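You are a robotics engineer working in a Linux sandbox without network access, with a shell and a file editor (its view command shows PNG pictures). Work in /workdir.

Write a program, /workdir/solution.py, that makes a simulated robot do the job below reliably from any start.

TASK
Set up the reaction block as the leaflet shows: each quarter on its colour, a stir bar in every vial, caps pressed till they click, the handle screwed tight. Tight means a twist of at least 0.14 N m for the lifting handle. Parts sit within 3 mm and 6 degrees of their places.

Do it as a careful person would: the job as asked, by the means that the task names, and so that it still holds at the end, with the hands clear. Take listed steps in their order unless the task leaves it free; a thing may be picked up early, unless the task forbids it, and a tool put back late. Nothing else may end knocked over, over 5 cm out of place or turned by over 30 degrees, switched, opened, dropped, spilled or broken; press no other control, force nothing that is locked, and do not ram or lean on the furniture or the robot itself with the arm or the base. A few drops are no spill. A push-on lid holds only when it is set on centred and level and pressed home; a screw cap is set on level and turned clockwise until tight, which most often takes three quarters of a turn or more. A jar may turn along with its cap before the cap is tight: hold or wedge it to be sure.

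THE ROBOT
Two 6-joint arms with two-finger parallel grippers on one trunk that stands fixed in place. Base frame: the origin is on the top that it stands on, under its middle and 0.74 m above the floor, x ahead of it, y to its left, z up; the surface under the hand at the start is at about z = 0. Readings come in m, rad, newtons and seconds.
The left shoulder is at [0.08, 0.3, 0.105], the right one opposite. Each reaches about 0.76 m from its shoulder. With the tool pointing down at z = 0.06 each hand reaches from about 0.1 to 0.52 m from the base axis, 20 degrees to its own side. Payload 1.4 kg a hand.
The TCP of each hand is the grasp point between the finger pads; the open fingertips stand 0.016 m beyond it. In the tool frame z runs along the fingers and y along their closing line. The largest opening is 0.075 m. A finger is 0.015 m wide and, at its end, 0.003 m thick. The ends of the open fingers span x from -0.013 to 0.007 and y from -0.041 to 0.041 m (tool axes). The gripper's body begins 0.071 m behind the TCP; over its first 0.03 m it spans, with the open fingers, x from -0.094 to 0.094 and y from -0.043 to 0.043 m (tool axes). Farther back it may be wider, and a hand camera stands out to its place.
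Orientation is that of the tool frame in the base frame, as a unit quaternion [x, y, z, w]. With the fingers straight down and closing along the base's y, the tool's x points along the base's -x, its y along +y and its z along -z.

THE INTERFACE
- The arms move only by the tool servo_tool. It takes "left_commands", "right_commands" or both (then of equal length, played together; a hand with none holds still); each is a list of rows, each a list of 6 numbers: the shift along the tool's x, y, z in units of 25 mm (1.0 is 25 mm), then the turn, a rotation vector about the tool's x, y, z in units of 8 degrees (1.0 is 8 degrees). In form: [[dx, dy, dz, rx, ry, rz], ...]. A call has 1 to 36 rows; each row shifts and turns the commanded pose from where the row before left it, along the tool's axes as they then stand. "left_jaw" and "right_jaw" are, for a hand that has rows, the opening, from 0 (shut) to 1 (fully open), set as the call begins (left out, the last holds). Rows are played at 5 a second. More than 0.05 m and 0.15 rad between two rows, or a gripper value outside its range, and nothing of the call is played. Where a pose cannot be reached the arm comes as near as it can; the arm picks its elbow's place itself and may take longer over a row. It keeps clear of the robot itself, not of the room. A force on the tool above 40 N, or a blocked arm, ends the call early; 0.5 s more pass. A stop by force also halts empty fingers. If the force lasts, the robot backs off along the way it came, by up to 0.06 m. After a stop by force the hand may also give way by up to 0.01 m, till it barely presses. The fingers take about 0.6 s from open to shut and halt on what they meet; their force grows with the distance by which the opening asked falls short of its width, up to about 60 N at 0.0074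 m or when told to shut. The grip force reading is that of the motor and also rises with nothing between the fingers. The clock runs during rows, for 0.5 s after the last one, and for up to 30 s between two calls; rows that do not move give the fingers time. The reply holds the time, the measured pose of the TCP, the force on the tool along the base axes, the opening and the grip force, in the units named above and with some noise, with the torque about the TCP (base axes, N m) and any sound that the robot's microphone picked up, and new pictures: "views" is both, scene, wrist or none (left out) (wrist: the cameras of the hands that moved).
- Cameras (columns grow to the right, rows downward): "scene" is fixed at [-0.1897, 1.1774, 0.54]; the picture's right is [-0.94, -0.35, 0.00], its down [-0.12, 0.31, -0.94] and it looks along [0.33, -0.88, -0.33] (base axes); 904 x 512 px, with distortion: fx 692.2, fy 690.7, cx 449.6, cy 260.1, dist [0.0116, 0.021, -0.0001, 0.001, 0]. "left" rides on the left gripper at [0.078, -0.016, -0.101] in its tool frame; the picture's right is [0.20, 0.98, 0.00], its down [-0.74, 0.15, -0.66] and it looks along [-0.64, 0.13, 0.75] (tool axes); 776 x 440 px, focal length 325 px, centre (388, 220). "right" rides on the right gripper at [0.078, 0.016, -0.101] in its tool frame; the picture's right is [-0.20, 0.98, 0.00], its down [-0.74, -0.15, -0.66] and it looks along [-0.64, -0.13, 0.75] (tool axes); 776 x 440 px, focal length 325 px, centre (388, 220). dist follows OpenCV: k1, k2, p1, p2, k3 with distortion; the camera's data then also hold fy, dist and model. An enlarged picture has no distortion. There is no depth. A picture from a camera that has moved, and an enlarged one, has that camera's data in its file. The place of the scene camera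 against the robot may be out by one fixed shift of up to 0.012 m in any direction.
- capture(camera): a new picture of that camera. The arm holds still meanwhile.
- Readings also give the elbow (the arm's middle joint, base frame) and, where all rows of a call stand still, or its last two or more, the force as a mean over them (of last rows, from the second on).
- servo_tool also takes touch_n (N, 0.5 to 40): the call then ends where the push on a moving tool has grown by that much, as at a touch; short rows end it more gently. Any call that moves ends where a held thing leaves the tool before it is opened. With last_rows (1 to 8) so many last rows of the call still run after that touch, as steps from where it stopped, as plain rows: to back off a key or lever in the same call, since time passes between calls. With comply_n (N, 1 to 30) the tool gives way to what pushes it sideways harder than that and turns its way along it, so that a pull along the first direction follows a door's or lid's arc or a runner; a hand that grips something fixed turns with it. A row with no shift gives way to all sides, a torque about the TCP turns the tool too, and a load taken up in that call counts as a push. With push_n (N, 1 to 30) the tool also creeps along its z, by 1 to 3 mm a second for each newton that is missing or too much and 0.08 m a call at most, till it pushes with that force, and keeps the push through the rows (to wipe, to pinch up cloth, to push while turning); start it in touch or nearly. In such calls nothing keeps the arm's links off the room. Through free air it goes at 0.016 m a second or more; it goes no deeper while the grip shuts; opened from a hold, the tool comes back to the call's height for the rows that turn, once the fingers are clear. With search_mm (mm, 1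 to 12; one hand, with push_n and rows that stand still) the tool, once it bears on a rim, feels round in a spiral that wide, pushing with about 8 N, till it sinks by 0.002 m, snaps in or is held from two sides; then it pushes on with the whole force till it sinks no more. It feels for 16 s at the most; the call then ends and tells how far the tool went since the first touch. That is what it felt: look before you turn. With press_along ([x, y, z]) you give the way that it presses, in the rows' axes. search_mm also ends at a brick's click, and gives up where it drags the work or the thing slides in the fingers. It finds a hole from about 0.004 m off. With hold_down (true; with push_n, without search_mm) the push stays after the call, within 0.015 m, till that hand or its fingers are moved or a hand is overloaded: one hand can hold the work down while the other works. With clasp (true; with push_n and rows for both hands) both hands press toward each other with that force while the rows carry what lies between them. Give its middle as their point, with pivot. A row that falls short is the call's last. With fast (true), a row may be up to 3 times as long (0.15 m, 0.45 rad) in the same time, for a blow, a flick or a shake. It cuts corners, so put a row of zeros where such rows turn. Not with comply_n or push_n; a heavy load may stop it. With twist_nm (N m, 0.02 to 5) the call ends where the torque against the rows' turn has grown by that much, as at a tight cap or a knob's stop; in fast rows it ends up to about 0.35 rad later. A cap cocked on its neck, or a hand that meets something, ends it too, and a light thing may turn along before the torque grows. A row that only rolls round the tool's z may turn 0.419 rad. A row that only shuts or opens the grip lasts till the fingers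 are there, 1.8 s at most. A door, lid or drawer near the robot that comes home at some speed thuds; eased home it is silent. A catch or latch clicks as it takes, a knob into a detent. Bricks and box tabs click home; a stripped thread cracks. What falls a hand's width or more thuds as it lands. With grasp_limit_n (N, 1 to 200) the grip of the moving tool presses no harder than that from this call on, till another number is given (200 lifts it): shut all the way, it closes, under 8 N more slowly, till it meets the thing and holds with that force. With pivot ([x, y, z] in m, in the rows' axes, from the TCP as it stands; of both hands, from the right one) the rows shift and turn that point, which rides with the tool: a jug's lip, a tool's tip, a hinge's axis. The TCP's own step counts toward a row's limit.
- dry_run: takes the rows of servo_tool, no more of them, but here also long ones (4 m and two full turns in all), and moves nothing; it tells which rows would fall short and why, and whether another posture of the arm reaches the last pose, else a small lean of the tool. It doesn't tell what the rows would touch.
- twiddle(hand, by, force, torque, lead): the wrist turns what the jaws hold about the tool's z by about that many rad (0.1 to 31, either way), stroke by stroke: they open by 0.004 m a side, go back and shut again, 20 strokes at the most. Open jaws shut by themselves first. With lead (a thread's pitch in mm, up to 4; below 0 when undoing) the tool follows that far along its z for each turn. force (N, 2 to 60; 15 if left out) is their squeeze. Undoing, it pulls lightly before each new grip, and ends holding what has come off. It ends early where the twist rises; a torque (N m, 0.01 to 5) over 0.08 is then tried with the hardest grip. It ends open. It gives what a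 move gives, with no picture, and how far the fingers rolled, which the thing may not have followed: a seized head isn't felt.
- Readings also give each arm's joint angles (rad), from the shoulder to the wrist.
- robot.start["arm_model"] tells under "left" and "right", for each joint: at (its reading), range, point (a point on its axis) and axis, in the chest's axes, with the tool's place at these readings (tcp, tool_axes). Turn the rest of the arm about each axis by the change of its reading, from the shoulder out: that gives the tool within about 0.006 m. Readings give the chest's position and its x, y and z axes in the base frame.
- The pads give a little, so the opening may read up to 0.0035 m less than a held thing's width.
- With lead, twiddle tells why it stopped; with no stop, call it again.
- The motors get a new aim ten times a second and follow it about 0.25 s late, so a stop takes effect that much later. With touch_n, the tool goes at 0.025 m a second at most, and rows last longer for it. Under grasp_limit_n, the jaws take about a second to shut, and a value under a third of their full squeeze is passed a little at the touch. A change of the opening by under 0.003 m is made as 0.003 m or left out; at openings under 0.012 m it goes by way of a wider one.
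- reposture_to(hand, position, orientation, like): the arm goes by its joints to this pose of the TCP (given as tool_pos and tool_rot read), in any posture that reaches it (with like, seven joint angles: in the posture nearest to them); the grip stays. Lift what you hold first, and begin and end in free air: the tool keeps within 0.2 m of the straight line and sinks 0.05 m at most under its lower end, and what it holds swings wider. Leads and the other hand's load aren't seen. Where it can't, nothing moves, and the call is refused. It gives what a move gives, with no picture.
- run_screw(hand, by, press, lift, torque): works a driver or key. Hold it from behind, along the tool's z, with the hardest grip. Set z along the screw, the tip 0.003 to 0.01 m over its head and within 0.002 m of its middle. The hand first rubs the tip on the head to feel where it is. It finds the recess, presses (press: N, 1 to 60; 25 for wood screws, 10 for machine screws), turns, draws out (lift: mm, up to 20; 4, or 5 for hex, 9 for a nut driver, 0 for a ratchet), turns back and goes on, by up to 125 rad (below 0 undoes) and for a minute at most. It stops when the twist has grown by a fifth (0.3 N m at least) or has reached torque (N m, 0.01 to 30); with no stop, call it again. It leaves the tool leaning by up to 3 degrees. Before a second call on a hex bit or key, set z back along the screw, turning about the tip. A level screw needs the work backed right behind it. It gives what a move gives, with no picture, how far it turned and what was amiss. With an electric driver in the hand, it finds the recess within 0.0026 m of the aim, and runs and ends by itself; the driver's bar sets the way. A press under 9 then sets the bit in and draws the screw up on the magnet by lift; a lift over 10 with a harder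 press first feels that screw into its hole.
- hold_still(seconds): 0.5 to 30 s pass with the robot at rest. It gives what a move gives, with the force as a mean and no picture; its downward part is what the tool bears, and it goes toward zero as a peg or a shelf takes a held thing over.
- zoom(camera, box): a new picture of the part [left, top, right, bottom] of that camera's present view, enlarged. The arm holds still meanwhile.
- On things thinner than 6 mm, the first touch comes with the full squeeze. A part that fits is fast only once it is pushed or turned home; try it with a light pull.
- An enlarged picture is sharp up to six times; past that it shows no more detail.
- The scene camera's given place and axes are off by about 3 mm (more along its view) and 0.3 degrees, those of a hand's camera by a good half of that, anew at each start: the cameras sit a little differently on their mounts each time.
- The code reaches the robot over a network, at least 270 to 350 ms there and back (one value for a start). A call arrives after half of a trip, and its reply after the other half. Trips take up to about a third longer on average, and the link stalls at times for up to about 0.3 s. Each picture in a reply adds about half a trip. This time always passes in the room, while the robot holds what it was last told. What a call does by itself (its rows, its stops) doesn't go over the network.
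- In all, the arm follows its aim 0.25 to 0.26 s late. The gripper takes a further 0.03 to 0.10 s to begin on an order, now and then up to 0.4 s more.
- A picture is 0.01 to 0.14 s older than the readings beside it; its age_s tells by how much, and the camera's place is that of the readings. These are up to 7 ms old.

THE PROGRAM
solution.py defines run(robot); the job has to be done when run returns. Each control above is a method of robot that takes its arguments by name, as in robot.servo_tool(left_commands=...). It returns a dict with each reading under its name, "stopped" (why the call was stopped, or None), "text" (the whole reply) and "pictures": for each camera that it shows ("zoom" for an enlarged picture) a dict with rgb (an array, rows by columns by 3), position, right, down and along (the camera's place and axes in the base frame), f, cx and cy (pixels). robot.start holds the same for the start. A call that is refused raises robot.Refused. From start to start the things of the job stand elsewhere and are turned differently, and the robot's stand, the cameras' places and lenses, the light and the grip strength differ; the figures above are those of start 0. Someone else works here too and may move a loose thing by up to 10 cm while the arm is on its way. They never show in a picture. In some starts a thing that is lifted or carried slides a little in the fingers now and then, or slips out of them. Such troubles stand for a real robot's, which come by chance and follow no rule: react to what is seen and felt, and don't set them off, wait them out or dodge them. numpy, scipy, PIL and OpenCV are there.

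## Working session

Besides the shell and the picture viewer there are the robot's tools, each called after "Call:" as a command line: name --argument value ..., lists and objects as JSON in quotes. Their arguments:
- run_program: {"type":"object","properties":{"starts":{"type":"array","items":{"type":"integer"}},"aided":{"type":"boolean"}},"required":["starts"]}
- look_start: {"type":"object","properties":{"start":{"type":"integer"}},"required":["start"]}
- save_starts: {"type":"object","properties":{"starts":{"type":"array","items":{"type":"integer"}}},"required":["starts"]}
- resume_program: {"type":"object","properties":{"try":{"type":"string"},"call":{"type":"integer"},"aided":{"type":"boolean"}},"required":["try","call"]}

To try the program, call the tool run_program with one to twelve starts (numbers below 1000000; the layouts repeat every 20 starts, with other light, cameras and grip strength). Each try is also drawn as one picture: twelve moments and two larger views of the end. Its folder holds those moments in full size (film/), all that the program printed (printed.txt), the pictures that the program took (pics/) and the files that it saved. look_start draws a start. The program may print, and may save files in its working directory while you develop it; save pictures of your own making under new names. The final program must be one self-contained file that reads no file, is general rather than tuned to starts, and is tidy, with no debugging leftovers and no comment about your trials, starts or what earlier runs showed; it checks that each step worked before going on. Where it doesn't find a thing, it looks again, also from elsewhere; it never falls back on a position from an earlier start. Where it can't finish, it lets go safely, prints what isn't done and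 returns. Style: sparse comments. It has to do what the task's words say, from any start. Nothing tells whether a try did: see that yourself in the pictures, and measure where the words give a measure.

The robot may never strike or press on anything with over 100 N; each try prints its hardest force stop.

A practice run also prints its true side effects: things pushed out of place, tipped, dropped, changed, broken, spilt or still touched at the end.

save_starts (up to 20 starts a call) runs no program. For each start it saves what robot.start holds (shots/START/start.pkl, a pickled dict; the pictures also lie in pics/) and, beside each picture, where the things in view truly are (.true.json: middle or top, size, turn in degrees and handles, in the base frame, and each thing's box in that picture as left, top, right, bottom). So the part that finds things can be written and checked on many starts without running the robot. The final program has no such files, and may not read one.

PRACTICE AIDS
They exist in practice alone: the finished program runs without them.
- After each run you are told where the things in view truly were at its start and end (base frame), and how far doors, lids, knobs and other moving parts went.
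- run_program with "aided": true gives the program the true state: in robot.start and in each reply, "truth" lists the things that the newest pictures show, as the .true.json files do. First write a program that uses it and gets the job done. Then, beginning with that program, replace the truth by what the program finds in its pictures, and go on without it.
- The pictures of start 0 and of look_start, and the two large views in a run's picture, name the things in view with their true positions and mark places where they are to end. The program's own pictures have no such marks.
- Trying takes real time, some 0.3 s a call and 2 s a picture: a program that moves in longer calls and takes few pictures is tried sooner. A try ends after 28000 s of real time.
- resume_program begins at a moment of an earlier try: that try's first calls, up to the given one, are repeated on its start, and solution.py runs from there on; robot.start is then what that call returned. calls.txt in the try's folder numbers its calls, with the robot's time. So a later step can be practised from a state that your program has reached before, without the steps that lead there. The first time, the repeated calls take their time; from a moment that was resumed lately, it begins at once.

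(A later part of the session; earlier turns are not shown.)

```bash
cd /workdir; cat src/a_kin.py src/e_arm.py
```

```text
import copy
import functools
import itertools

import cv2
import numpy as np
from scipy.optimize import least_squares
from scipy.spatial.transform import Rotation

DEG = np.pi / 180
EX, EY, EZ = np.eye(3)

# Arm joints: azimuth, shoulder, elbow, wrist pitch, wrist yaw, roll.
SHOULDER = (0.02, 0.1051)
UPPER, FORE, WRIST, TOOL = 0.264, (0.245, 0.06), 0.074, np.array([0.044, 0, 0.1663])
LOW = np.array([-2.5, -1.2, 0.72, -1.5, -1.45, -2.05])
HIGH = np.array([2.5, 2.0, 3.0, 1.536, 1.45, 2.05])
TOOL_AXES = np.array([[0.0, 0, 1], [0, 1, 0], [-1, 0, 0]])


def unit(v):
    return v / np.maximum(np.linalg.norm(v, axis=-1, keepdims=True), 1e-12)


def norm(v):
    return np.linalg.norm(v, axis=-1)


def wrap(a):
    return (a + np.pi) % (2 * np.pi) - np.pi


def grid(*axes):
    return np.stack(np.meshgrid(*axes, indexing="ij"), -1).reshape(-1, len(axes)).astype(float)


def turn(v):
    return cv2.Rodrigues(np.asarray(v, float))[0]


def turn_of(R):
    return Rotation.from_matrix(R).as_rotvec()


def about(axis, angle):
    c, s = np.cos(angle), np.sin(angle)
    i, j = (axis + 1) % 3, (axis + 2) % 3
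    R = np.zeros(np.shape(angle) + (3, 3))
    R[..., axis, axis] = 1
    R[..., i, i] = R[..., j, j] = c
    R[..., j, i], R[..., i, j] = s, -s
    return R


def pose(p=(0, 0, 0), R=np.eye(3)):
    T = np.zeros(np.broadcast_shapes(np.shape(p)[:-1], np.shape(R)[:-2]) + (4, 4))
    T[..., :3, :3], T[..., :3, 3], T[..., 3, 3] = R, p, 1
    return T


def spins(step, span=360):
    return pose(R=about(2, np.arange(0, span, step) * DEG))


def inv(T):
    return np.linalg.inv(T)


def put(T, P):
    return P @ np.swapaxes(T[..., :3, :3], -1, -2) + (T[..., None, :3, 3] if T.ndim > 2 else T[:3, 3])


def shifted(T, d):
    T = T.copy()
    T[..., :3, 3] += d
    return T


def nudged(T, x):
    return pose(T[:3, 3] + x[:3], turn(x[3:]) @ T[:3, :3])


def change(A, B):
    return np.r_[B[:3, 3] - A[:3, 3], turn_of(B[:3, :3] @ A[:3, :3].T)]


def yaw_of(T):
    return np.arctan2(T[1, 0], T[0, 0])


def tilt_of(T):
    return np.arccos(np.clip(T[2, 2], -1, 1))


def heading(a):
    return np.stack([np.cos(a), np.sin(a), 0 * a], -1)


def links(base, q):
    """Poses of upper arm, forearm, wrist link and tool for joint angles q (..., 6)."""
    q = np.asarray(q, float)
    Z = about(2, q[..., 0])
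    upper = pose(base + Z @ [SHOULDER[0], 0, SHOULDER[1]], Z @ about(1, q[..., 1]))
    fore = upper @ pose([0, 0, UPPER], about(1, q[..., 2] - np.pi / 2))
    wrist = fore @ pose([FORE[0], 0, FORE[1]], about(1, q[..., 3]))
    hand = wrist @ pose([WRIST, 0, 0], about(2, q[..., 4]) @ about(0, q[..., 5]))
    return upper, fore, wrist, hand @ pose(TOOL_AXES @ TOOL, TOOL_AXES)


def forward(base, q):
    return links(base, q)[3]


def inverse(base, T):
    W = T[..., :3, 3] - T[..., :3, :3] @ TOOL - base
    azimuth = np.arctan2(W[..., 1], W[..., 0])
    M = about(2, -azimuth) @ T[..., :3, :3] @ TOOL_AXES.T
    pitch = np.arctan2(-M[..., 2, 0], M[..., 0, 0])
    r = np.hypot(W[..., 0], W[..., 1]) - SHOULDER[0] - WRIST * np.cos(pitch)
    h = W[..., 2] - SHOULDER[1] + WRIST * np.sin(pitch)
    fore = np.hypot(*FORE)
    bend = np.arccos(np.clip((r * r + h * h - UPPER ** 2 - fore ** 2) / (2 * UPPER * fore), -1, 1))
    shoulder = np.arctan2(r, h) - np.arctan2(fore * np.sin(bend), UPPER + fore * np.cos(bend))
    elbow = bend + np.arctan2(FORE[1], FORE[0])
    return np.stack([azimuth, shoulder, elbow, wrap(pitch - shoulder - elbow + np.pi / 2),
                     np.arcsin(np.clip(M[..., 1, 0], -1, 1)), np.arctan2(-M[..., 1, 2], M[..., 1, 1])], -1)


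def leeway(q):
    return np.minimum(q - LOW, HIGH - q).min(-1)


def aimed(base, p, tilt=0.0, roll=0.0, side=0.0):
    """Tool pose at p, leaning away from the arm's base by tilt and to its left by side."""
    Z = about(2, np.arctan2(p[1] - base[1], p[0] - base[0]))
    return pose(p, Z @ about(1, -tilt) @ about(0, side) @ np.diag([-1.0, 1, -1]) @ about(2, roll))




DOWN, CLOCKWISE = -np.eye(6)[[2, 5]]
# Doubt about each joint's zero, its sag under gravity and its play, and about the camera's mount.
MODEL_DOUBT = np.r_[[3 * DEG] * 6, np.array([1e-4, 0.04, 0.04, 0.15, 0.4, 0.2]) * DEG, np.array([0.06] + [0.03] * 5) * DEG,
                    [0.0015] * 3, [0.25 * DEG] * 3]
MODEL_USUAL = np.r_[np.zeros(6), np.array([0, 0.07, 0.04, 0.3, 0.7, 0.3]) * DEG, np.array([0.12] + [0.03] * 5) * DEG, np.zeros(6)]


def torques(base, q, point, wrench):
    """What a force and a torque at that point do to each joint."""
    upper, fore, wrist, tool = links(base, q)
    yaw_point = put(wrist, EX * WRIST)
    points = np.array([base, upper[:3, 3], fore[:3, 3], wrist[:3, 3], yaw_point, yaw_point])
    axes = np.array([EZ, upper[:3, 1], upper[:3, 1], upper[:3, 1], wrist[:3, 2], tool[:3, 2]])
    return ((np.cross(np.asarray(point)[..., None, :] - points, wrench[:3]) + wrench[3:]) * axes).sum(-1)


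def gravity_torques(base, q):
    upper, fore, wrist, tool = links(base, q)
    centres = [(upper + fore)[:3, 3] / 2, (fore + wrist)[:3, 3] / 2, put(wrist, EX * WRIST), put(tool, np.array([-0.035, 0, -0.09]))]
    masses = np.array([1.2, 1.0, 0.5, 0.9])[:, None] * (np.arange(6) <= np.array([1, 2, 3, 5])[:, None])
    return (masses * torques(base, q, centres, 9.8 * DOWN)).sum(0)


class Model:
    """Where the hand and its camera truly are, given what the motors read."""

    def __init__(self, name, start):
        self.name, self.side = name, 1 if name == "left" else -1
        self.base = np.array([0.06, 0.3 * self.side, 0])
        self.mount = pose([0.0776, -0.016 * self.side, -0.101], about(2, (90 - 11.72 * self.side) * DEG) @ about(0, -41.07 * DEG))
        self.params, self.link, self.drift, self.balance = MODEL_USUAL.copy(), None, np.zeros(6), np.ones(3, np.float32)
        self.read(start)
        picture = start["pictures"][name]
        self.optics, view = (picture["f"], picture["cx"], picture["cy"]), View(picture, self)
        fingers = np.median(view.smooth[cv2.erode(np.uint8(~view.free), np.ones((15, 15))) > 0], axis=0) + 1
        self.balance = np.float32(fingers.mean() / fingers)

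    def read(self, reply):
        a = reply[self.name + "_joint angles"]
        self.q = np.array([-self.side * a[0], a[1], a[3], a[4], self.side * (a[5] - np.pi / 2), -self.side * a[6]])
        self.link = self.q if self.link is None else np.clip(self.link, self.q - 0.002, self.q + 0.002)
        self.gap = reply[self.name + "_finger_gap"]
        self.wrench = np.r_[reply[self.name + "_force"], reply[self.name + "_wrist_torque"]]

    def joints(self):
        return self.q, gravity_torques(self.base, self.q), (self.q - self.link) / 0.002

    def true_angles(self, joints):
        q, torque, play = joints
        return q + self.params[:6] + self.params[6:12] * torque - self.params[12:18] * play + self.drift

    def true_pose(self, joints):
        return forward(self.base, self.true_angles(joints))

    @property
    def angles(self):
        return self.true_angles(self.joints())

    @property
    def tool(self):
        return forward(self.base, self.angles)

    @property
    def lens(self):
        return nudged(self.mount, self.params[18:])


def calibrate(arms, stirrer, sightings):
    """Fits both arms' models and the stirrer's place to the camera poses that were measured against the stirrer."""
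    start, n = stirrer.T, len(MODEL_USUAL)
    doubt = np.r_[MODEL_DOUBT, MODEL_DOUBT, 0.1, 0.1, 0.001, 0.1 * DEG, 0.1 * DEG, 1.0]

    def misfit(x):
        for k, arm in enumerate(arms):
            arm.params = MODEL_USUAL + (x * doubt)[k * n:k * n + n]
        stirrer.T = nudged(start, (x * doubt)[-6:])
        return np.array([weight @ change(arm.true_pose(joints) @ arm.lens, stirrer.T @ seen) for arm, joints, seen, weight in sightings])

    x = np.r_[np.concatenate([arm.params - MODEL_USUAL for arm in arms]), np.zeros(6)] / doubt
    for scale in (30, 10, 4, 4):
        r = misfit(x)
        trust = 1 / np.sqrt(1 + (norm(r) / scale) ** 2)[:, None]
        J = np.array([((misfit(x + 1e-4 * e) - r) * trust).ravel() / 1e-4 for e in np.eye(len(x))]).T
        x = x - np.linalg.solve(J.T @ J + np.eye(len(x)), J.T @ (r * trust).ravel() + x)
    return norm(misfit(x))


def sighting(view, stirrer):
    noise = view.spread * 2 + np.diag(np.repeat([0.0004, 0.08 * DEG], 3) ** 2)
    return view.arm, view.joints, inv(stirrer.T) @ view.cam, np.linalg.inv(np.linalg.cholesky(noise))


FRICTION = np.array([4.7, 8.5, 9.2, 6.5, 4, 4.7]) * 1e-3
LEAST_MOVE = np.array([0.8, 0.8, 0.9, 1.3, 1.8, 4]) * 1e-3
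STIFFNESS = np.array([80, 80, 80, 10, 10, 10])
OPEN = 0.075


class Trouble(Exception):
    pass


class Slipped(Trouble):
    pass


def eased(length, step):
    """Marks along a way, with the steps short at its start and shorter still at its end."""
    for n in itertools.count(1):
        steps = np.minimum(step, np.minimum(0.014 * np.arange(1, n + 1), 0.003 * 2.3 ** np.arange(n)[::-1].clip(0, 9)))
        if steps.sum() >= length:
            return np.r_[0, np.cumsum(steps)] * length / steps.sum()


class Arm(Model):
    """Moves along paths of true joint angles, and learns how far its joints trail their commands."""

    def __init__(self, cell, name):
        super().__init__(name, cell.robot.start)
        self.cell, self.held, self.jaw, self.stopped = cell, None, OPEN, None
        self.command, self.strain, self.sag, self.friction = self.q.copy(), 0, np.array([0, 0, -0.002, 0, 0, 0]), FRICTION.copy()

    def motor_angles(self, q):
        return q - self.params[:6] - self.params[6:12] * gravity_torques(self.base, q - self.params[:6]) - self.drift

    def leeway(self, q):
        return leeway(q - self.params[:6]) - 0.02

    def give(self, q, wrench, point=np.zeros(3)):
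        """How far the joints yield when that point of the tool's frame exerts this force and torque."""
        return torques(self.base, q, put(forward(self.base, q), point), wrench) / STIFFNESS

    def play(self, commands, jaw=None, **options):
        if jaw is not None:
            self.jaw, options[self.name + "_jaw"] = jaw, float(np.clip(jaw / OPEN, 0, 1))
        for k in range(0, len(commands), 36):
            steps = forward(self.base, np.vstack([self.command, commands[k:k + 36]]))
            rows = [[*map(float, np.r_[D[:3, 3] / 0.025, turn_of(D[:3, :3]) / (8 * DEG)])] for D in inv(steps[:-1]) @ steps[1:]]
            reply = self.cell.call("servo_tool", **{self.name + "_commands": rows}, **options)
            self.command, self.stopped = commands[k:k + 36][-1], reply["stopped"]
            if self.stopped:
                log('STOPPED', self.stopped)
                self.command, self.strain = self.q + self.sag, 0
                break
        if self.held and self.gap < self.held_gap - 0.005:
            raise Slipped("a part slipped out of the fingers")

    def bear(self, q, strain, step=0.006):
        """Commands these motor angles and some more, whether or not the arm can follow."""
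        command, self.strain = q + self.sag + strain, strain
        d = change(*forward(self.base, np.array([self.command, command])))
        self.play(np.linspace(self.command, command, 2 + int(max(norm(d[:3]), 0.25 * norm(d[3:])) / step))[1:])

    def follow(self, path, step=0.035, free=True, push=0, **options):
        path = np.vstack([self.angles, path])
        tools = forward(self.base, path)
        turns = Rotation.from_matrix(inv(tools[:-1])[:, :3, :3] @ tools[1:, :3, :3]).magnitude()
        effort = np.maximum.reduce([norm(np.diff(tools[:, :3, 3], axis=0)), turns * 0.28, abs(np.diff(path, axis=0)).max(1) * 0.28])
        time = np.r_[0, np.cumsum(effort + 1e-9)]
        ticks = eased(time[-1], step)
        path = np.array([np.interp(ticks, time, column) for column in path.T]).T
        commands, command, rest, sense = [], self.command - self.strain, path[0], np.zeros(6)
        for q in path[1:]:
            moves = abs(q - rest) > LEAST_MOVE
            sense, rest = np.where(moves, np.sign(q - rest), sense), np.where(moves, q, rest)
            command = np.where(moves, self.motor_angles(q) + self.sag + sense * (self.friction + self.params[12:18]), command)
            self.strain = self.give(q, push * DOWN, self.held.local[:3, 3]) if push else 0
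            commands.append(command + self.strain)
        self.play(np.array(commands), **options)
        if free and not self.stopped:
            self.learn(sense)

    def glide(self, T, step=0.012, **options):
        start = self.tool
        d = change(start, T)
        shares = np.linspace(0, 1, 2 + int(max(norm(d[:3]) / 0.005, norm(d[3:]) / 0.03)))[1:]
        self.follow(inverse(self.base, np.array([nudged(start, d * s) for s in shares])), step, **options)

    def miss(self, T, point):
        """How far a point of the tool's frame is from where it would be with the tool at T."""
        return put(self.tool, point) - put(T, point)

    def settle(self, T, point=np.zeros(3), within=0.0006):
        for _ in range(3):
            if norm(self.miss(T, point) * [1, 1, 0.6]) > within:
                self.glide(T)

    def relax(self):
        self.bear(self.q, 0, 0.012)

    def grip(self, opening, **options):
        self.play(self.command[None], opening, **options)

    def align(self, view):
        self.drift = self.drift + inverse(self.base, view.tool) - self.true_angles(view.joints)

    def learn(self, sense):
        trail = self.command - self.q - self.sag
        self.command = self.command - (trail - np.clip(trail, -FRICTION - 0.015, FRICTION + 0.015))
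        surplus = np.clip(trail - sense * self.friction, -0.005, 0.005) * abs(sense)
        self.sag += 0.5 * surplus
        self.friction = np.clip(self.friction + 0.15 * sense * surplus, 0.5 * FRICTION, 1.6 * FRICTION)
```

```bash
cd /workdir; cat src/b_shapes.py src/f_room.py
```

```text
def radius(P):
    return np.hypot(P[..., 0], P[..., 1])


def tube(P, inner, outer, low, high):
    r = radius(P)
    d = np.maximum(r - outer, np.maximum(low - P[..., 2], P[..., 2] - high))
    return np.maximum(d, inner - r) if inner else d


def block(P, low, high):
    return np.maximum(np.subtract(low, P), P - high).max(-1)


def circle(r, z, n, face, paint, centre=(0, 0), start=0.0, span=2 * np.pi):
    """An edge: points, tangents, the way (outward, upward) in which its face lies, and that face's paint."""
    a = start + (np.arange(n) + 0.5) * span / n
    return heading(a) * r + [*centre, z], heading(a + np.pi / 2), heading(a) * face[0] + EZ * face[1], paint


def line(a, b, n, face, paint):
    a, b = np.array(a, float), np.array(b, float)
    return a + (b - a) * np.linspace(0.08, 0.92, n)[:, None], np.tile(unit(b - a), (n, 1)), np.tile(face, (n, 1)), paint


def flanks(eye, r, low, high, n, paint):
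    a, half = np.arctan2(eye[1], eye[0]), np.arccos(min(1.0, r / max(radius(eye), 1e-6)))
    return [line(d * r + low * EZ, d * r + high * EZ, n, -d, paint) for d in heading(np.array([a - half, a + half]))]


INWARD, OUTWARD, UPWARD, DOWNWARD = (-1, 0), (1, 0), (0, 1), (0, -1)
QUADRANT = {"yellow": 0, "green": np.pi / 2, "blue": np.pi, "red": -np.pi / 2}
PLATE, FLOOR, RIM, POST, STUD = 0.066, 0.072, 0.084, 0.106, 0.118
PITCH_CIRCLE = 0.037


def spots(r, z, n):
    return circle(r, z, n, INWARD, None)[0]


class Shape:
    """Lean and spin say how far a resting part may be off its guess, and sway how far it may turn in the fingers.
    Drop is the height of its painted body, fall that from which it may be left to slide into its seat, and play its room there."""
    opaque, symmetric, paint, lean, spin, sway, count = True, True, "steel", 4 * DEG, 1e-4, 1.2 * DEG, 1
    outer, height, drop, fall, play, squeeze, least = 0.0, 0.0, 0.0, 0.0, 0.001, 25, 0.85

    def __init__(self, paint=None):
        self.paint = paint or self.paint
        self.middle = EZ * self.height / 2
        self.bound = np.hypot(self.outer, self.height / 2)

    def stencil(self):
        """Points of the top face, and points just beside it."""
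        return spots(self.outer * 0.6, self.height - 0.002, 8), spots(self.outer + 0.005, self.height - 0.002, 12)

    def hides(self, P):
        return self.distance(P) < -0.0002


class Leaflet(Shape):
    """A board that leans back along x, with the origin in the middle of its foot."""
    outer, height = 0.33, 0.28

    def distance(self, P):
        return np.maximum(block(P, (0, -0.215, -0.1), (0.2, 0.215, self.height)), 0.48 * P[..., 2] - 0.877 * P[..., 0])


class Stirrer(Shape):
    outer, height, symmetric = 0.15, STUD, False

    def edges(self, eye):
        dots = [circle(0.013, FLOOR, 28, INWARD, c, 0.036 * heading(a + np.pi / 4)[:2]) for c, a in QUADRANT.items()]
        return dots + [circle(0.062, RIM - 0.002, 40, OUTWARD, "steel"), circle(0.066, RIM - 0.0003, 40, INWARD, "steel"),
                       circle(0.008, POST - 0.001, 12, INWARD, "steel"), circle(0.002, STUD, 8, INWARD, "steel"),
                       *flanks(eye, 0.008, FLOOR + 0.012, POST, 6, "steel")]

    def distance(self, P):
        rim = np.maximum(tube(P, 0.062, 0.066, PLATE, RIM), (P[..., 2] - RIM + 0.064 - radius(P)) * 0.707)
        ribs = np.maximum(tube(P, 0, 0.062, PLATE, FLOOR + 0.008), np.minimum(abs(P[..., 0]), abs(P[..., 1])) - 0.0015)
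        return np.minimum.reduce([block(P, (-0.125, -0.08, -0.1), (0.081, 0.08, 0.056)), tube(P, 0, 0.077, 0.05, PLATE),
                                  tube(P, 0, 0.066, 0.05, FLOOR), rim, ribs, tube(P, 0, 0.008, FLOOR, POST), tube(P, 0, 0.003, POST, STUD)])


class Ring(Shape):
    inner, outer, height, paint = 0.0666, 0.075, 0.028, "white"
    drop, fall, sway, squeeze = height, 0.012, 5 * DEG, 50

    def stencil(self):
        return spots(0.071, self.height, 24), np.vstack([spots(0.059, self.height, 16), spots(0.083, self.height, 16)])

    def edges(self, eye):
        return [circle(self.outer, 0.0275, 48, INWARD, "white"), circle(self.outer, 0.001, 48, UPWARD, "white"),
                circle(self.inner, 0.026, 48, OUTWARD, "white"), circle(self.inner, 0.0017, 48, UPWARD, "white"),
                *flanks(eye, self.outer, 0, self.height, 4, "white")]

    def distance(self, P):
        return np.maximum(tube(P, self.inner, self.outer, 0, self.height), (P[..., 2] - 0.026 + self.inner - radius(P)) * 0.707)


class Quarter(Shape):
    """Its origin lies under the vial hole, its x points away from the holder's axis."""
    outer, height, symmetric = 0.044, 0.034, False
    arc, flat, nose, bore, depth = 0.0609, 0.0019, 0.0095, 0.0142, 0.029
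    socket, drop, lean, spin = np.array([0.0061, -0.0298]), height, 6 * DEG, 8 * DEG
    fall, sway, squeeze = 0.009, 5 * DEG, 45

    def stencil(self):
        P = grid(np.arange(-0.036, 0.037, 0.006), np.arange(-0.051, 0.052, 0.006), [self.height])
        d = self.outline(P)
        return P[(d < -0.002) & (radius(P) > self.bore + 0.002)][::2], P[(d > 0.002) & (d < 0.007)][::2]

    def outline(self, P):
        Q = P + EX * PITCH_CIRCLE
        return np.maximum.reduce([radius(Q) - self.arc, self.nose - Q[..., 0], self.flat - (Q[..., 0] - abs(Q[..., 1])) * 0.7071])

    def corners(self):
        far, near = np.sqrt(self.arc ** 2 - self.flat ** 2), self.nose * np.sqrt(2) - self.flat
        P = np.array([[near, self.flat, 0], [far, self.flat, 0], [self.flat, far, 0], [self.flat, near, 0]])
        return P @ about(2, np.pi / 4) - EX * PITCH_CIRCLE

    def edges(self, eye):
        C, top, half, paint = self.corners() + EZ * 0.0003, EZ * 0.0333, np.pi / 4 - np.arcsin(self.flat / self.arc), self.paint
        out = [circle(self.arc, z, 14, face, paint, (-PITCH_CIRCLE, 0), -half, 2 * half) for z, face in ((0.0003, UPWARD), (0.0336, INWARD))]
        out += [circle(self.bore, 0.0325, 24, OUTWARD, paint)]
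        for i, j, n in ((0, 1, 10), (2, 3, 10), (3, 0, 3)):
            out += [line(C[i], C[j], n, EZ, paint), line(C[i] + top, C[j] + top, n, np.cross(EZ, unit(C[j] - C[i])), paint)]
        out += [line(c, c + top, 5, -unit(c), paint) for c in C]
        if paint == "red":
            out += [circle(0.0025, 0.0325, 10, OUTWARD, paint, self.socket)]
        return out

    def distance(self, P):
        body = np.maximum.reduce([self.outline(P), -P[..., 2], P[..., 2] - 0.0336])
        r = np.minimum(radius(P) - self.bore, radius(P[..., :2] - self.socket) - 0.0025 if self.paint == "red" else 1)
        hole = np.minimum(r, (r + 0.0325 - P[..., 2]) * 0.707)
        return np.maximum(body, -np.maximum(hole, self.height - self.depth - P[..., 2]))


class Handle(Shape):
    outer, height, shaft, neck, paint = 0.014, 0.074, 0.007, 0.0566, "black"
    drop, play, squeeze = height - neck, 0.0002, 35

    def edges(self, eye):
        return [circle(0.0118, self.height, 20, INWARD, "black"), circle(0.0134, self.neck, 24, UPWARD, "black"),
                circle(self.shaft, 0, 20, UPWARD, "steel"), circle(self.shaft, 0.0135, 20, UPWARD, "steel"),
                *flanks(eye, 0.0137, self.neck, 0.071, 5, "black"), *flanks(eye, self.shaft, 0, self.neck, 14, "steel")]

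    def distance(self, P):
        return np.minimum(tube(P, 0, self.shaft, 0, 0.07), tube(P, 0, 0.0134, self.neck, self.height))


class Probe(Shape):
    outer, height, rod, neck, paint = 0.0065, 0.1, 0.002, 0.0768, "orange"
    drop, fall = height - neck, 0.012

    def edges(self, eye):
        return [circle(self.outer, 0.098, 16, INWARD, "orange"), circle(self.outer, self.neck, 16, UPWARD, "orange"),
                *flanks(eye, self.outer, self.neck, self.height, 8, "orange"), *flanks(eye, self.rod, 0, self.neck, 18, "steel")]

    def distance(self, P):
        return np.minimum(tube(P, 0, self.rod, 0, self.height), tube(P, 0, self.outer, self.neck, 0.098))


class Vial(Shape):
    outer, height, label, opaque, paint = 0.0137, 0.0617, (0.0378, 0.0478), False, "label"
    count, lean, fall = 4, 1.5 * DEG, 0.017

    def edges(self, eye):
        return [circle(0.0139, self.label[0], 28, UPWARD, "band"), circle(0.0139, self.label[1], 28, DOWNWARD, "band"),
                circle(self.outer, self.height, 24, INWARD, "glass"), circle(0.0126, 0.001, 20, INWARD, "glass"),
                *flanks(eye, 0.0139, *self.label, 4, "band"), *flanks(eye, self.outer, 0, self.height, 12, "glass")]

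    def distance(self, P):
        return tube(P, 0, self.outer, 0, self.height)

    def hides(self, P):
        return tube(P, 0.0121, 0.0136, self.label[0] + 0.002, self.label[1] - 0.0003) < 0


class Cap(Shape):
    outer, height, paint = 0.0169, 0.012, "orange"
    count, lean, drop, play, squeeze = 4, 8 * DEG, height, 0.0005, 35

    def edges(self, eye):
        return [circle(self.outer, 0.0108, 28, INWARD, "orange"), circle(self.outer, 0.0003, 28, UPWARD, "orange"),
                *flanks(eye, self.outer, 0, self.height, 3, "orange")]

    def distance(self, P):
        return np.maximum(tube(P, 0, self.outer, 0, self.height), (radius(P) - self.outer + P[..., 2] - 0.0108) * 0.707)


class Bar(Shape):
    """A short rod along y, with the origin in its middle."""
    outer, thick, symmetric, paint = 0.009, 0.0035, False, "label"
    count, lean, spin, drop, squeeze, least = 4, 2 * DEG, 10 * DEG, 0.002, 12, 1.36

    def stencil(self):
        return grid([0], np.linspace(-0.006, 0.006, 4), [0.001]), spots(1, 0, 12) * [0.008, 0.0135, 0]

    def edges(self, eye):
        R = about(0, -np.pi / 2)
        rod = [circle(0.0022, -self.outer, 10, UPWARD, "label"), circle(0.0022, self.outer, 10, DOWNWARD, "label"),
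               *flanks(eye @ R, 0.0034, -0.007, 0.007, 8, "label")]
        return [(P @ R.T, along @ R.T, face @ R.T, paint) for P, along, face, paint in rod]

    def distance(self, P):
        return tube(P[..., [2, 0, 1]], 0, self.thick, -self.outer, self.outer)


class Post(Shape):
    def __init__(self, outer, height):
        self.outer, self.height = outer, height
        super().__init__()

    def distance(self, P):
        return tube(P, 0, self.outer, 0, self.height)


def doubts(shift, lean, spin=None, rise=None):
    return np.diag(np.array([shift, shift, rise or shift, lean, lean, spin or lean]) ** 2)


def moved_doubt(doubt, axes, offset):
    """A doubt given along these axes, as it is in the room's axes at a point that far off."""
    A = np.kron(np.eye(2), axes)
    A[:3, 3:] = np.cross(axes.T, offset).T
    return A @ doubt @ A.T


class Part:
    """A thing with its pose: in the room, or in the frame of the tool that holds it."""

    def __init__(self, shape, T, doubt=None):
        self.shape, self.holder, self.local, self.seat = shape, None, T, None
        self.doubt, self.failed, self.gripped = self.resting_doubt() if doubt is None else doubt, [], None

    def resting_doubt(self):
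        lean, spin = (self.shape.lean, self.shape.spin) if self.T[2, 2] > 0.5 else (3 * DEG, 8 * DEG)
        return moved_doubt(doubts(0.004, lean, spin), np.eye(3), self.T[:3, 3] - self.middle)

    @property
    def T(self):
        return self.holder.tool @ self.local if self.holder else self.local

    @T.setter
    def T(self, T):
        self.local = inv(self.holder.tool) @ T if self.holder else T

    @property
    def middle(self):
        return put(self.T, self.shape.middle)

    def pose_in(self, view):
        return view.tool @ self.local if self.holder is view.arm else self.T

    def nudge(self, x):
        self.T = nudged(self.T, x)

    def strayed(self):
        """How far a part in the hand has moved since it was gripped."""
        return change(self.holder.tool @ self.gripped, self.T) if self.holder else np.zeros(6)

    def shunned(self, arms, grips, poses):
        """Added costs for grips like those that failed on this part."""
        tools = poses @ np.array([g.T for _ in arms for g in grips])
        same = lambda arm: np.repeat([a is arm for a in arms], len(grips))
        return sum(1.5 * same(arm) * ramp(norm((tools - T)[:, :3].reshape(-1, 12)), 0.7, 0.2) for arm, T in self.failed)

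    def hand_to(self, arm):
        T, self.holder = self.T, arm
        self.T = T
        self.gripped = self.local


def finger_points():
    points = []
    for z in np.array([16, 13, 10, 6, 2, -3, -8, -14, -21, -29, -38, -47, -57, -71]) * 1e-3:
        back, thick = (np.interp(-z, -FINGER[:, 0], FINGER[:, k]) for k in (1, 2))
        points += [grid(np.linspace(back, FINGER_EDGE, 2 + int((FINGER_EDGE - back) / (0.006 - z / 7))), (0, thick), [z])]
    return np.vstack(points)


def barrel(r, centres, R=np.eye(3), n=8):
    return (np.array(centres)[:, None] + r * heading(np.arange(n) * 2 * np.pi / n) @ R.T).reshape(-1, 3)


FINGER_POINTS = finger_points()
BODY_POINTS = np.vstack([grid(np.linspace(-0.094, 0.009, 8), np.linspace(-0.043, 0.043, 7), [-0.071]),
                         grid(np.linspace(-0.094, 0.009, 4), (-0.043, 0.043), [-0.09]),
                         barrel(0.03, [[-0.044, 0, z] for z in (-0.115, -0.14, -0.165, -0.19)])])
CAMERA_POINTS = np.vstack([grid((0.064, 0.079, 0.094), (-0.031, -0.016, 0), (-0.087, -0.102, -0.118)), grid((0.025, 0.045), (-0.02, 0), (-0.095, -0.115))])
WRIST_POINTS = np.vstack([grid((0.013, 0.05, 0.1), (-0.03, 0.03), (0.03, 0.1)), barrel(0.035, [[0, -0.035, 0], [0, 0.035, 0]], about(0, np.pi / 2), 6)])
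FORE_POINTS = barrel(0.032, [[x, 0, 0.06] for x in (0.06, 0.11, 0.16, 0.2)], about(1, np.pi / 2), 6)
FAR = 0.03
FLOOR_GRID = grid(np.arange(0.06, 0.66, 0.004), np.arange(-0.6, 0.68, 0.004), [0])
HIGH_POSTURE = [-0.2, 1.45, 1.3, 0]


def hand_points(arm, gap):
    finger = FINGER_POINTS + np.asarray(gap)[..., None, None] * EY / 2
    rest = np.vstack([BODY_POINTS, CAMERA_POINTS * [1, arm.side, 1]])
    return np.concatenate([finger, finger * [1, -1, 1], np.broadcast_to(rest, finger.shape[:-2] + rest.shape)], -2)


@functools.lru_cache(None)
def skin(shape):
    P = np.vstack([e[0] for eye in heading(np.arange(3.0)) for e in shape.edges(eye)])
    return P[np.unique(np.round(P / 0.005), axis=0, return_index=True)[1]]


class Room:
    """Everything known to stand about, and the ways between."""

    def __init__(self):
        self.parts, self.ground = [], 0.105
        self.fixtures = [Part(Post(0.06, 0.08), pose()), Part(Post(0.045, 0.6), pose())]
        self.fixtures += [Part(Post(0.05, 0.15), pose([0.06, y, 0])) for y in (-0.3, 0.3)]

    def obstacles(self, skip=()):
        return [p for p in self.parts + self.fixtures if p not in skip and not p.holder]

    def distance(self, P, skip=(), floor=None):
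        """How far each set of points (..., n, 3) keeps from everything, counted up to FAR."""
        sets = P.reshape((-1,) + P.shape[-2:])
        low, high = sets.min(1), sets.max(1)
        out = np.minimum(low[:, 2] - (self.ground if floor is None else floor), FAR)
        for part in self.obstacles(skip):
            middle, reach = put(part.T, part.shape.middle), part.shape.bound + FAR
            rows = np.flatnonzero((norm(np.clip(middle, low, high) - middle) < reach) & (out > -0.004))
            if len(rows):
                D = sets[rows] - middle
                i, j = np.nonzero(np.einsum("ijk,ijk->ij", D, D) < reach ** 2)
                np.minimum.at(out, rows[i], part.shape.distance(D[i, j] @ part.T[:3, :3] + part.shape.middle))
        return out.reshape(P.shape[:-2])

    def clearance(self, arm, q, gap, load=None, skip=(), floor=None):
        upper, fore, wrist, tool = links(arm.base, q)
        hand = hand_points(arm, gap) if load is None else np.vstack([hand_points(arm, gap), load])
        hand = put(tool, hand)
        own = put(inv(upper), hand[..., ::3, :])
        own = tube(own, 0, 0.04, 0, UPPER).min(-1)
        return np.minimum(own, self.distance(np.concatenate([hand, put(wrist, WRIST_POINTS), put(fore, FORE_POINTS)], -2), skip, floor))

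    def dimness(self, eyes, targets, skip=()):
        """A cost for looking at the targets from a low angle, or past other things."""
        way = unit(eyes - targets)
        rays = np.reshape(targets, (-1, 1, 3)) + way[:, None] * np.arange(0.015, 0.11, 0.008)[:, None]
        return 0.7 * (1 - way[:, 2] ** 2) + 1.3 * ramp(self.distance(rays, skip, -1), 0.012, -0.003)

    def lowest(self, arm, q, gap):
        return put(forward(arm.base, q), hand_points(arm, gap))[..., 2].min(-1)

    def free_spots(self, parts):
        """Level places on the table or a board, clear of everything, some for one arm and some for the other."""
        size, (bare, height) = max(parts[0].shape.outer + 0.004, 0.024), self.level
        P = (FLOOR_GRID + height[:, None] * EZ)[(bare > size) & (abs(FLOOR_GRID[:, 1]) < 0.5) & (FLOOR_GRID[:, 0] > 0.1)]
        body = barrel(size, [EZ * 0.02, EZ * 0.05])
        clear = self.distance(P[:, None] + np.vstack([body, EZ * 0.02]), parts if len(parts) == 1 else (), -1)
        P, clear = P[clear > 0.012], clear[clear > 0.012]
        reach = np.array([abs(radius(P - arm.base) - 0.3) for arm in self.arms])
        out = []
        for worry in [reach.max(0), reach[0], reach[1]] * 2 + [reach.max(0)] * 2:
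            crowded = sum(ramp(radius(P - p), 0.09, 0.04) for p in out)
            if len(P):
                out.append(P[(np.maximum(worry, 0.03) - 3 * clear + crowded).argmin()])
        return np.reshape(out, (-1, 3))

    def surplus(self, arm, corners, gap, load):
        """A path through the corners, and by how much it is clearer than it needs to be."""
        path = np.vstack([np.linspace(a, b, 2 + int(abs(b - a).max() / 0.02)) for a, b in zip(corners, corners[1:])])
        clear = self.clearance(arm, path, gap, load)
        run = np.r_[0, np.cumsum(norm(np.diff(forward(arm.base, path)[:, :3, 3], axis=0)))]
        wanted = np.minimum(0.02, np.minimum(min(clear[0], 0.005) + 0.1 * run, min(clear[-1], 0.005) + 0.1 * (run[-1] - run)))
        return (clear - wanted).min(), path

    def escape(self, arm, q, gap, load):
        """A place a little way off in the open, which the hand reaches from q in a straight move."""
        tool = forward(arm.base, q)
        ways = grid(np.arange(12) * 30 * DEG, np.array([5, 30, 60]) * DEG)
        ways = np.vstack([heading(ways[:, 0]) * np.cos(ways[:, 1:]) + EZ * np.sin(ways[:, 1:]), EZ, -tool[:3, 2]]) * 0.07
        J = (forward(arm.base, q + 1e-4 * np.eye(6)[:3])[:, :3, 3] - tool[:3, 3]) / 1e-4
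        ends = np.vstack([inverse(arm.base, shifted(np.tile(tool, (len(ways), 1, 1)), ways)),
                          q + np.c_[ways @ np.linalg.inv(J), 0 * ways]])
        ends = ends[(arm.leeway(ends) > min(arm.leeway(q), 0) - 1e-6) & (abs(ends - q).max(1) < 0.8)]
        if not len(ends):
            return q
        share = np.linspace(0.12, 1, 8)
        clear = self.clearance(arm, q + (ends - q)[:, None] * share[:, None], gap, load)
        height = forward(arm.base, ends)[:, 2, 3]
        return ends[((clear - 0.01 * share).min(1) + 0.1 * clear.mean(1) + 0.03 * height).argmax()]

    def route(self, arm, goal, gap, start=None):
        """A path to the goal: straight in joint space or, if need be, with the shoulder raised on the way."""
        start, best = arm.angles if start is None else start, (-np.inf, None)
        load = put(arm.held.local, skin(arm.held.shape)) if arm.held else None
        least = min(arm.leeway(start), arm.leeway(goal), 0) - 1e-6
        for cramped in (False, True):
            ends = [self.escape(arm, q, gap, load) if cramped else q for q in (start, goal)]
            raised = [[q - [q[0] * swing, lift, 0, 0, 0, 0] for swing, lift in ((0, 0), (0, 0.12), (0, 0.25), (0, 0.45), (0.3, 0.25))]
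                      + [np.r_[0.7 * q[0], HIGH_POSTURE, q[5]]] for q in ends]
            ways = [[raised[0][i], raised[1][j]] for i, j in sorted(itertools.product(range(6), repeat=2), key=sum)]
            for way in ways + [[raised[0][i], raised[0][5], raised[1][5], raised[1][i]] for i in (1, 2, 4)]:
                corners = [start, ends[0], *way, ends[1], goal]
                if arm.leeway(np.array(corners)).min() >= least:
                    best = max(best, self.surplus(arm, corners, gap, load), key=lambda b: b[0])
                    if best[0] > -0.001:
                        return best[1]
        return best[1] if best[0] > -0.008 else None
```

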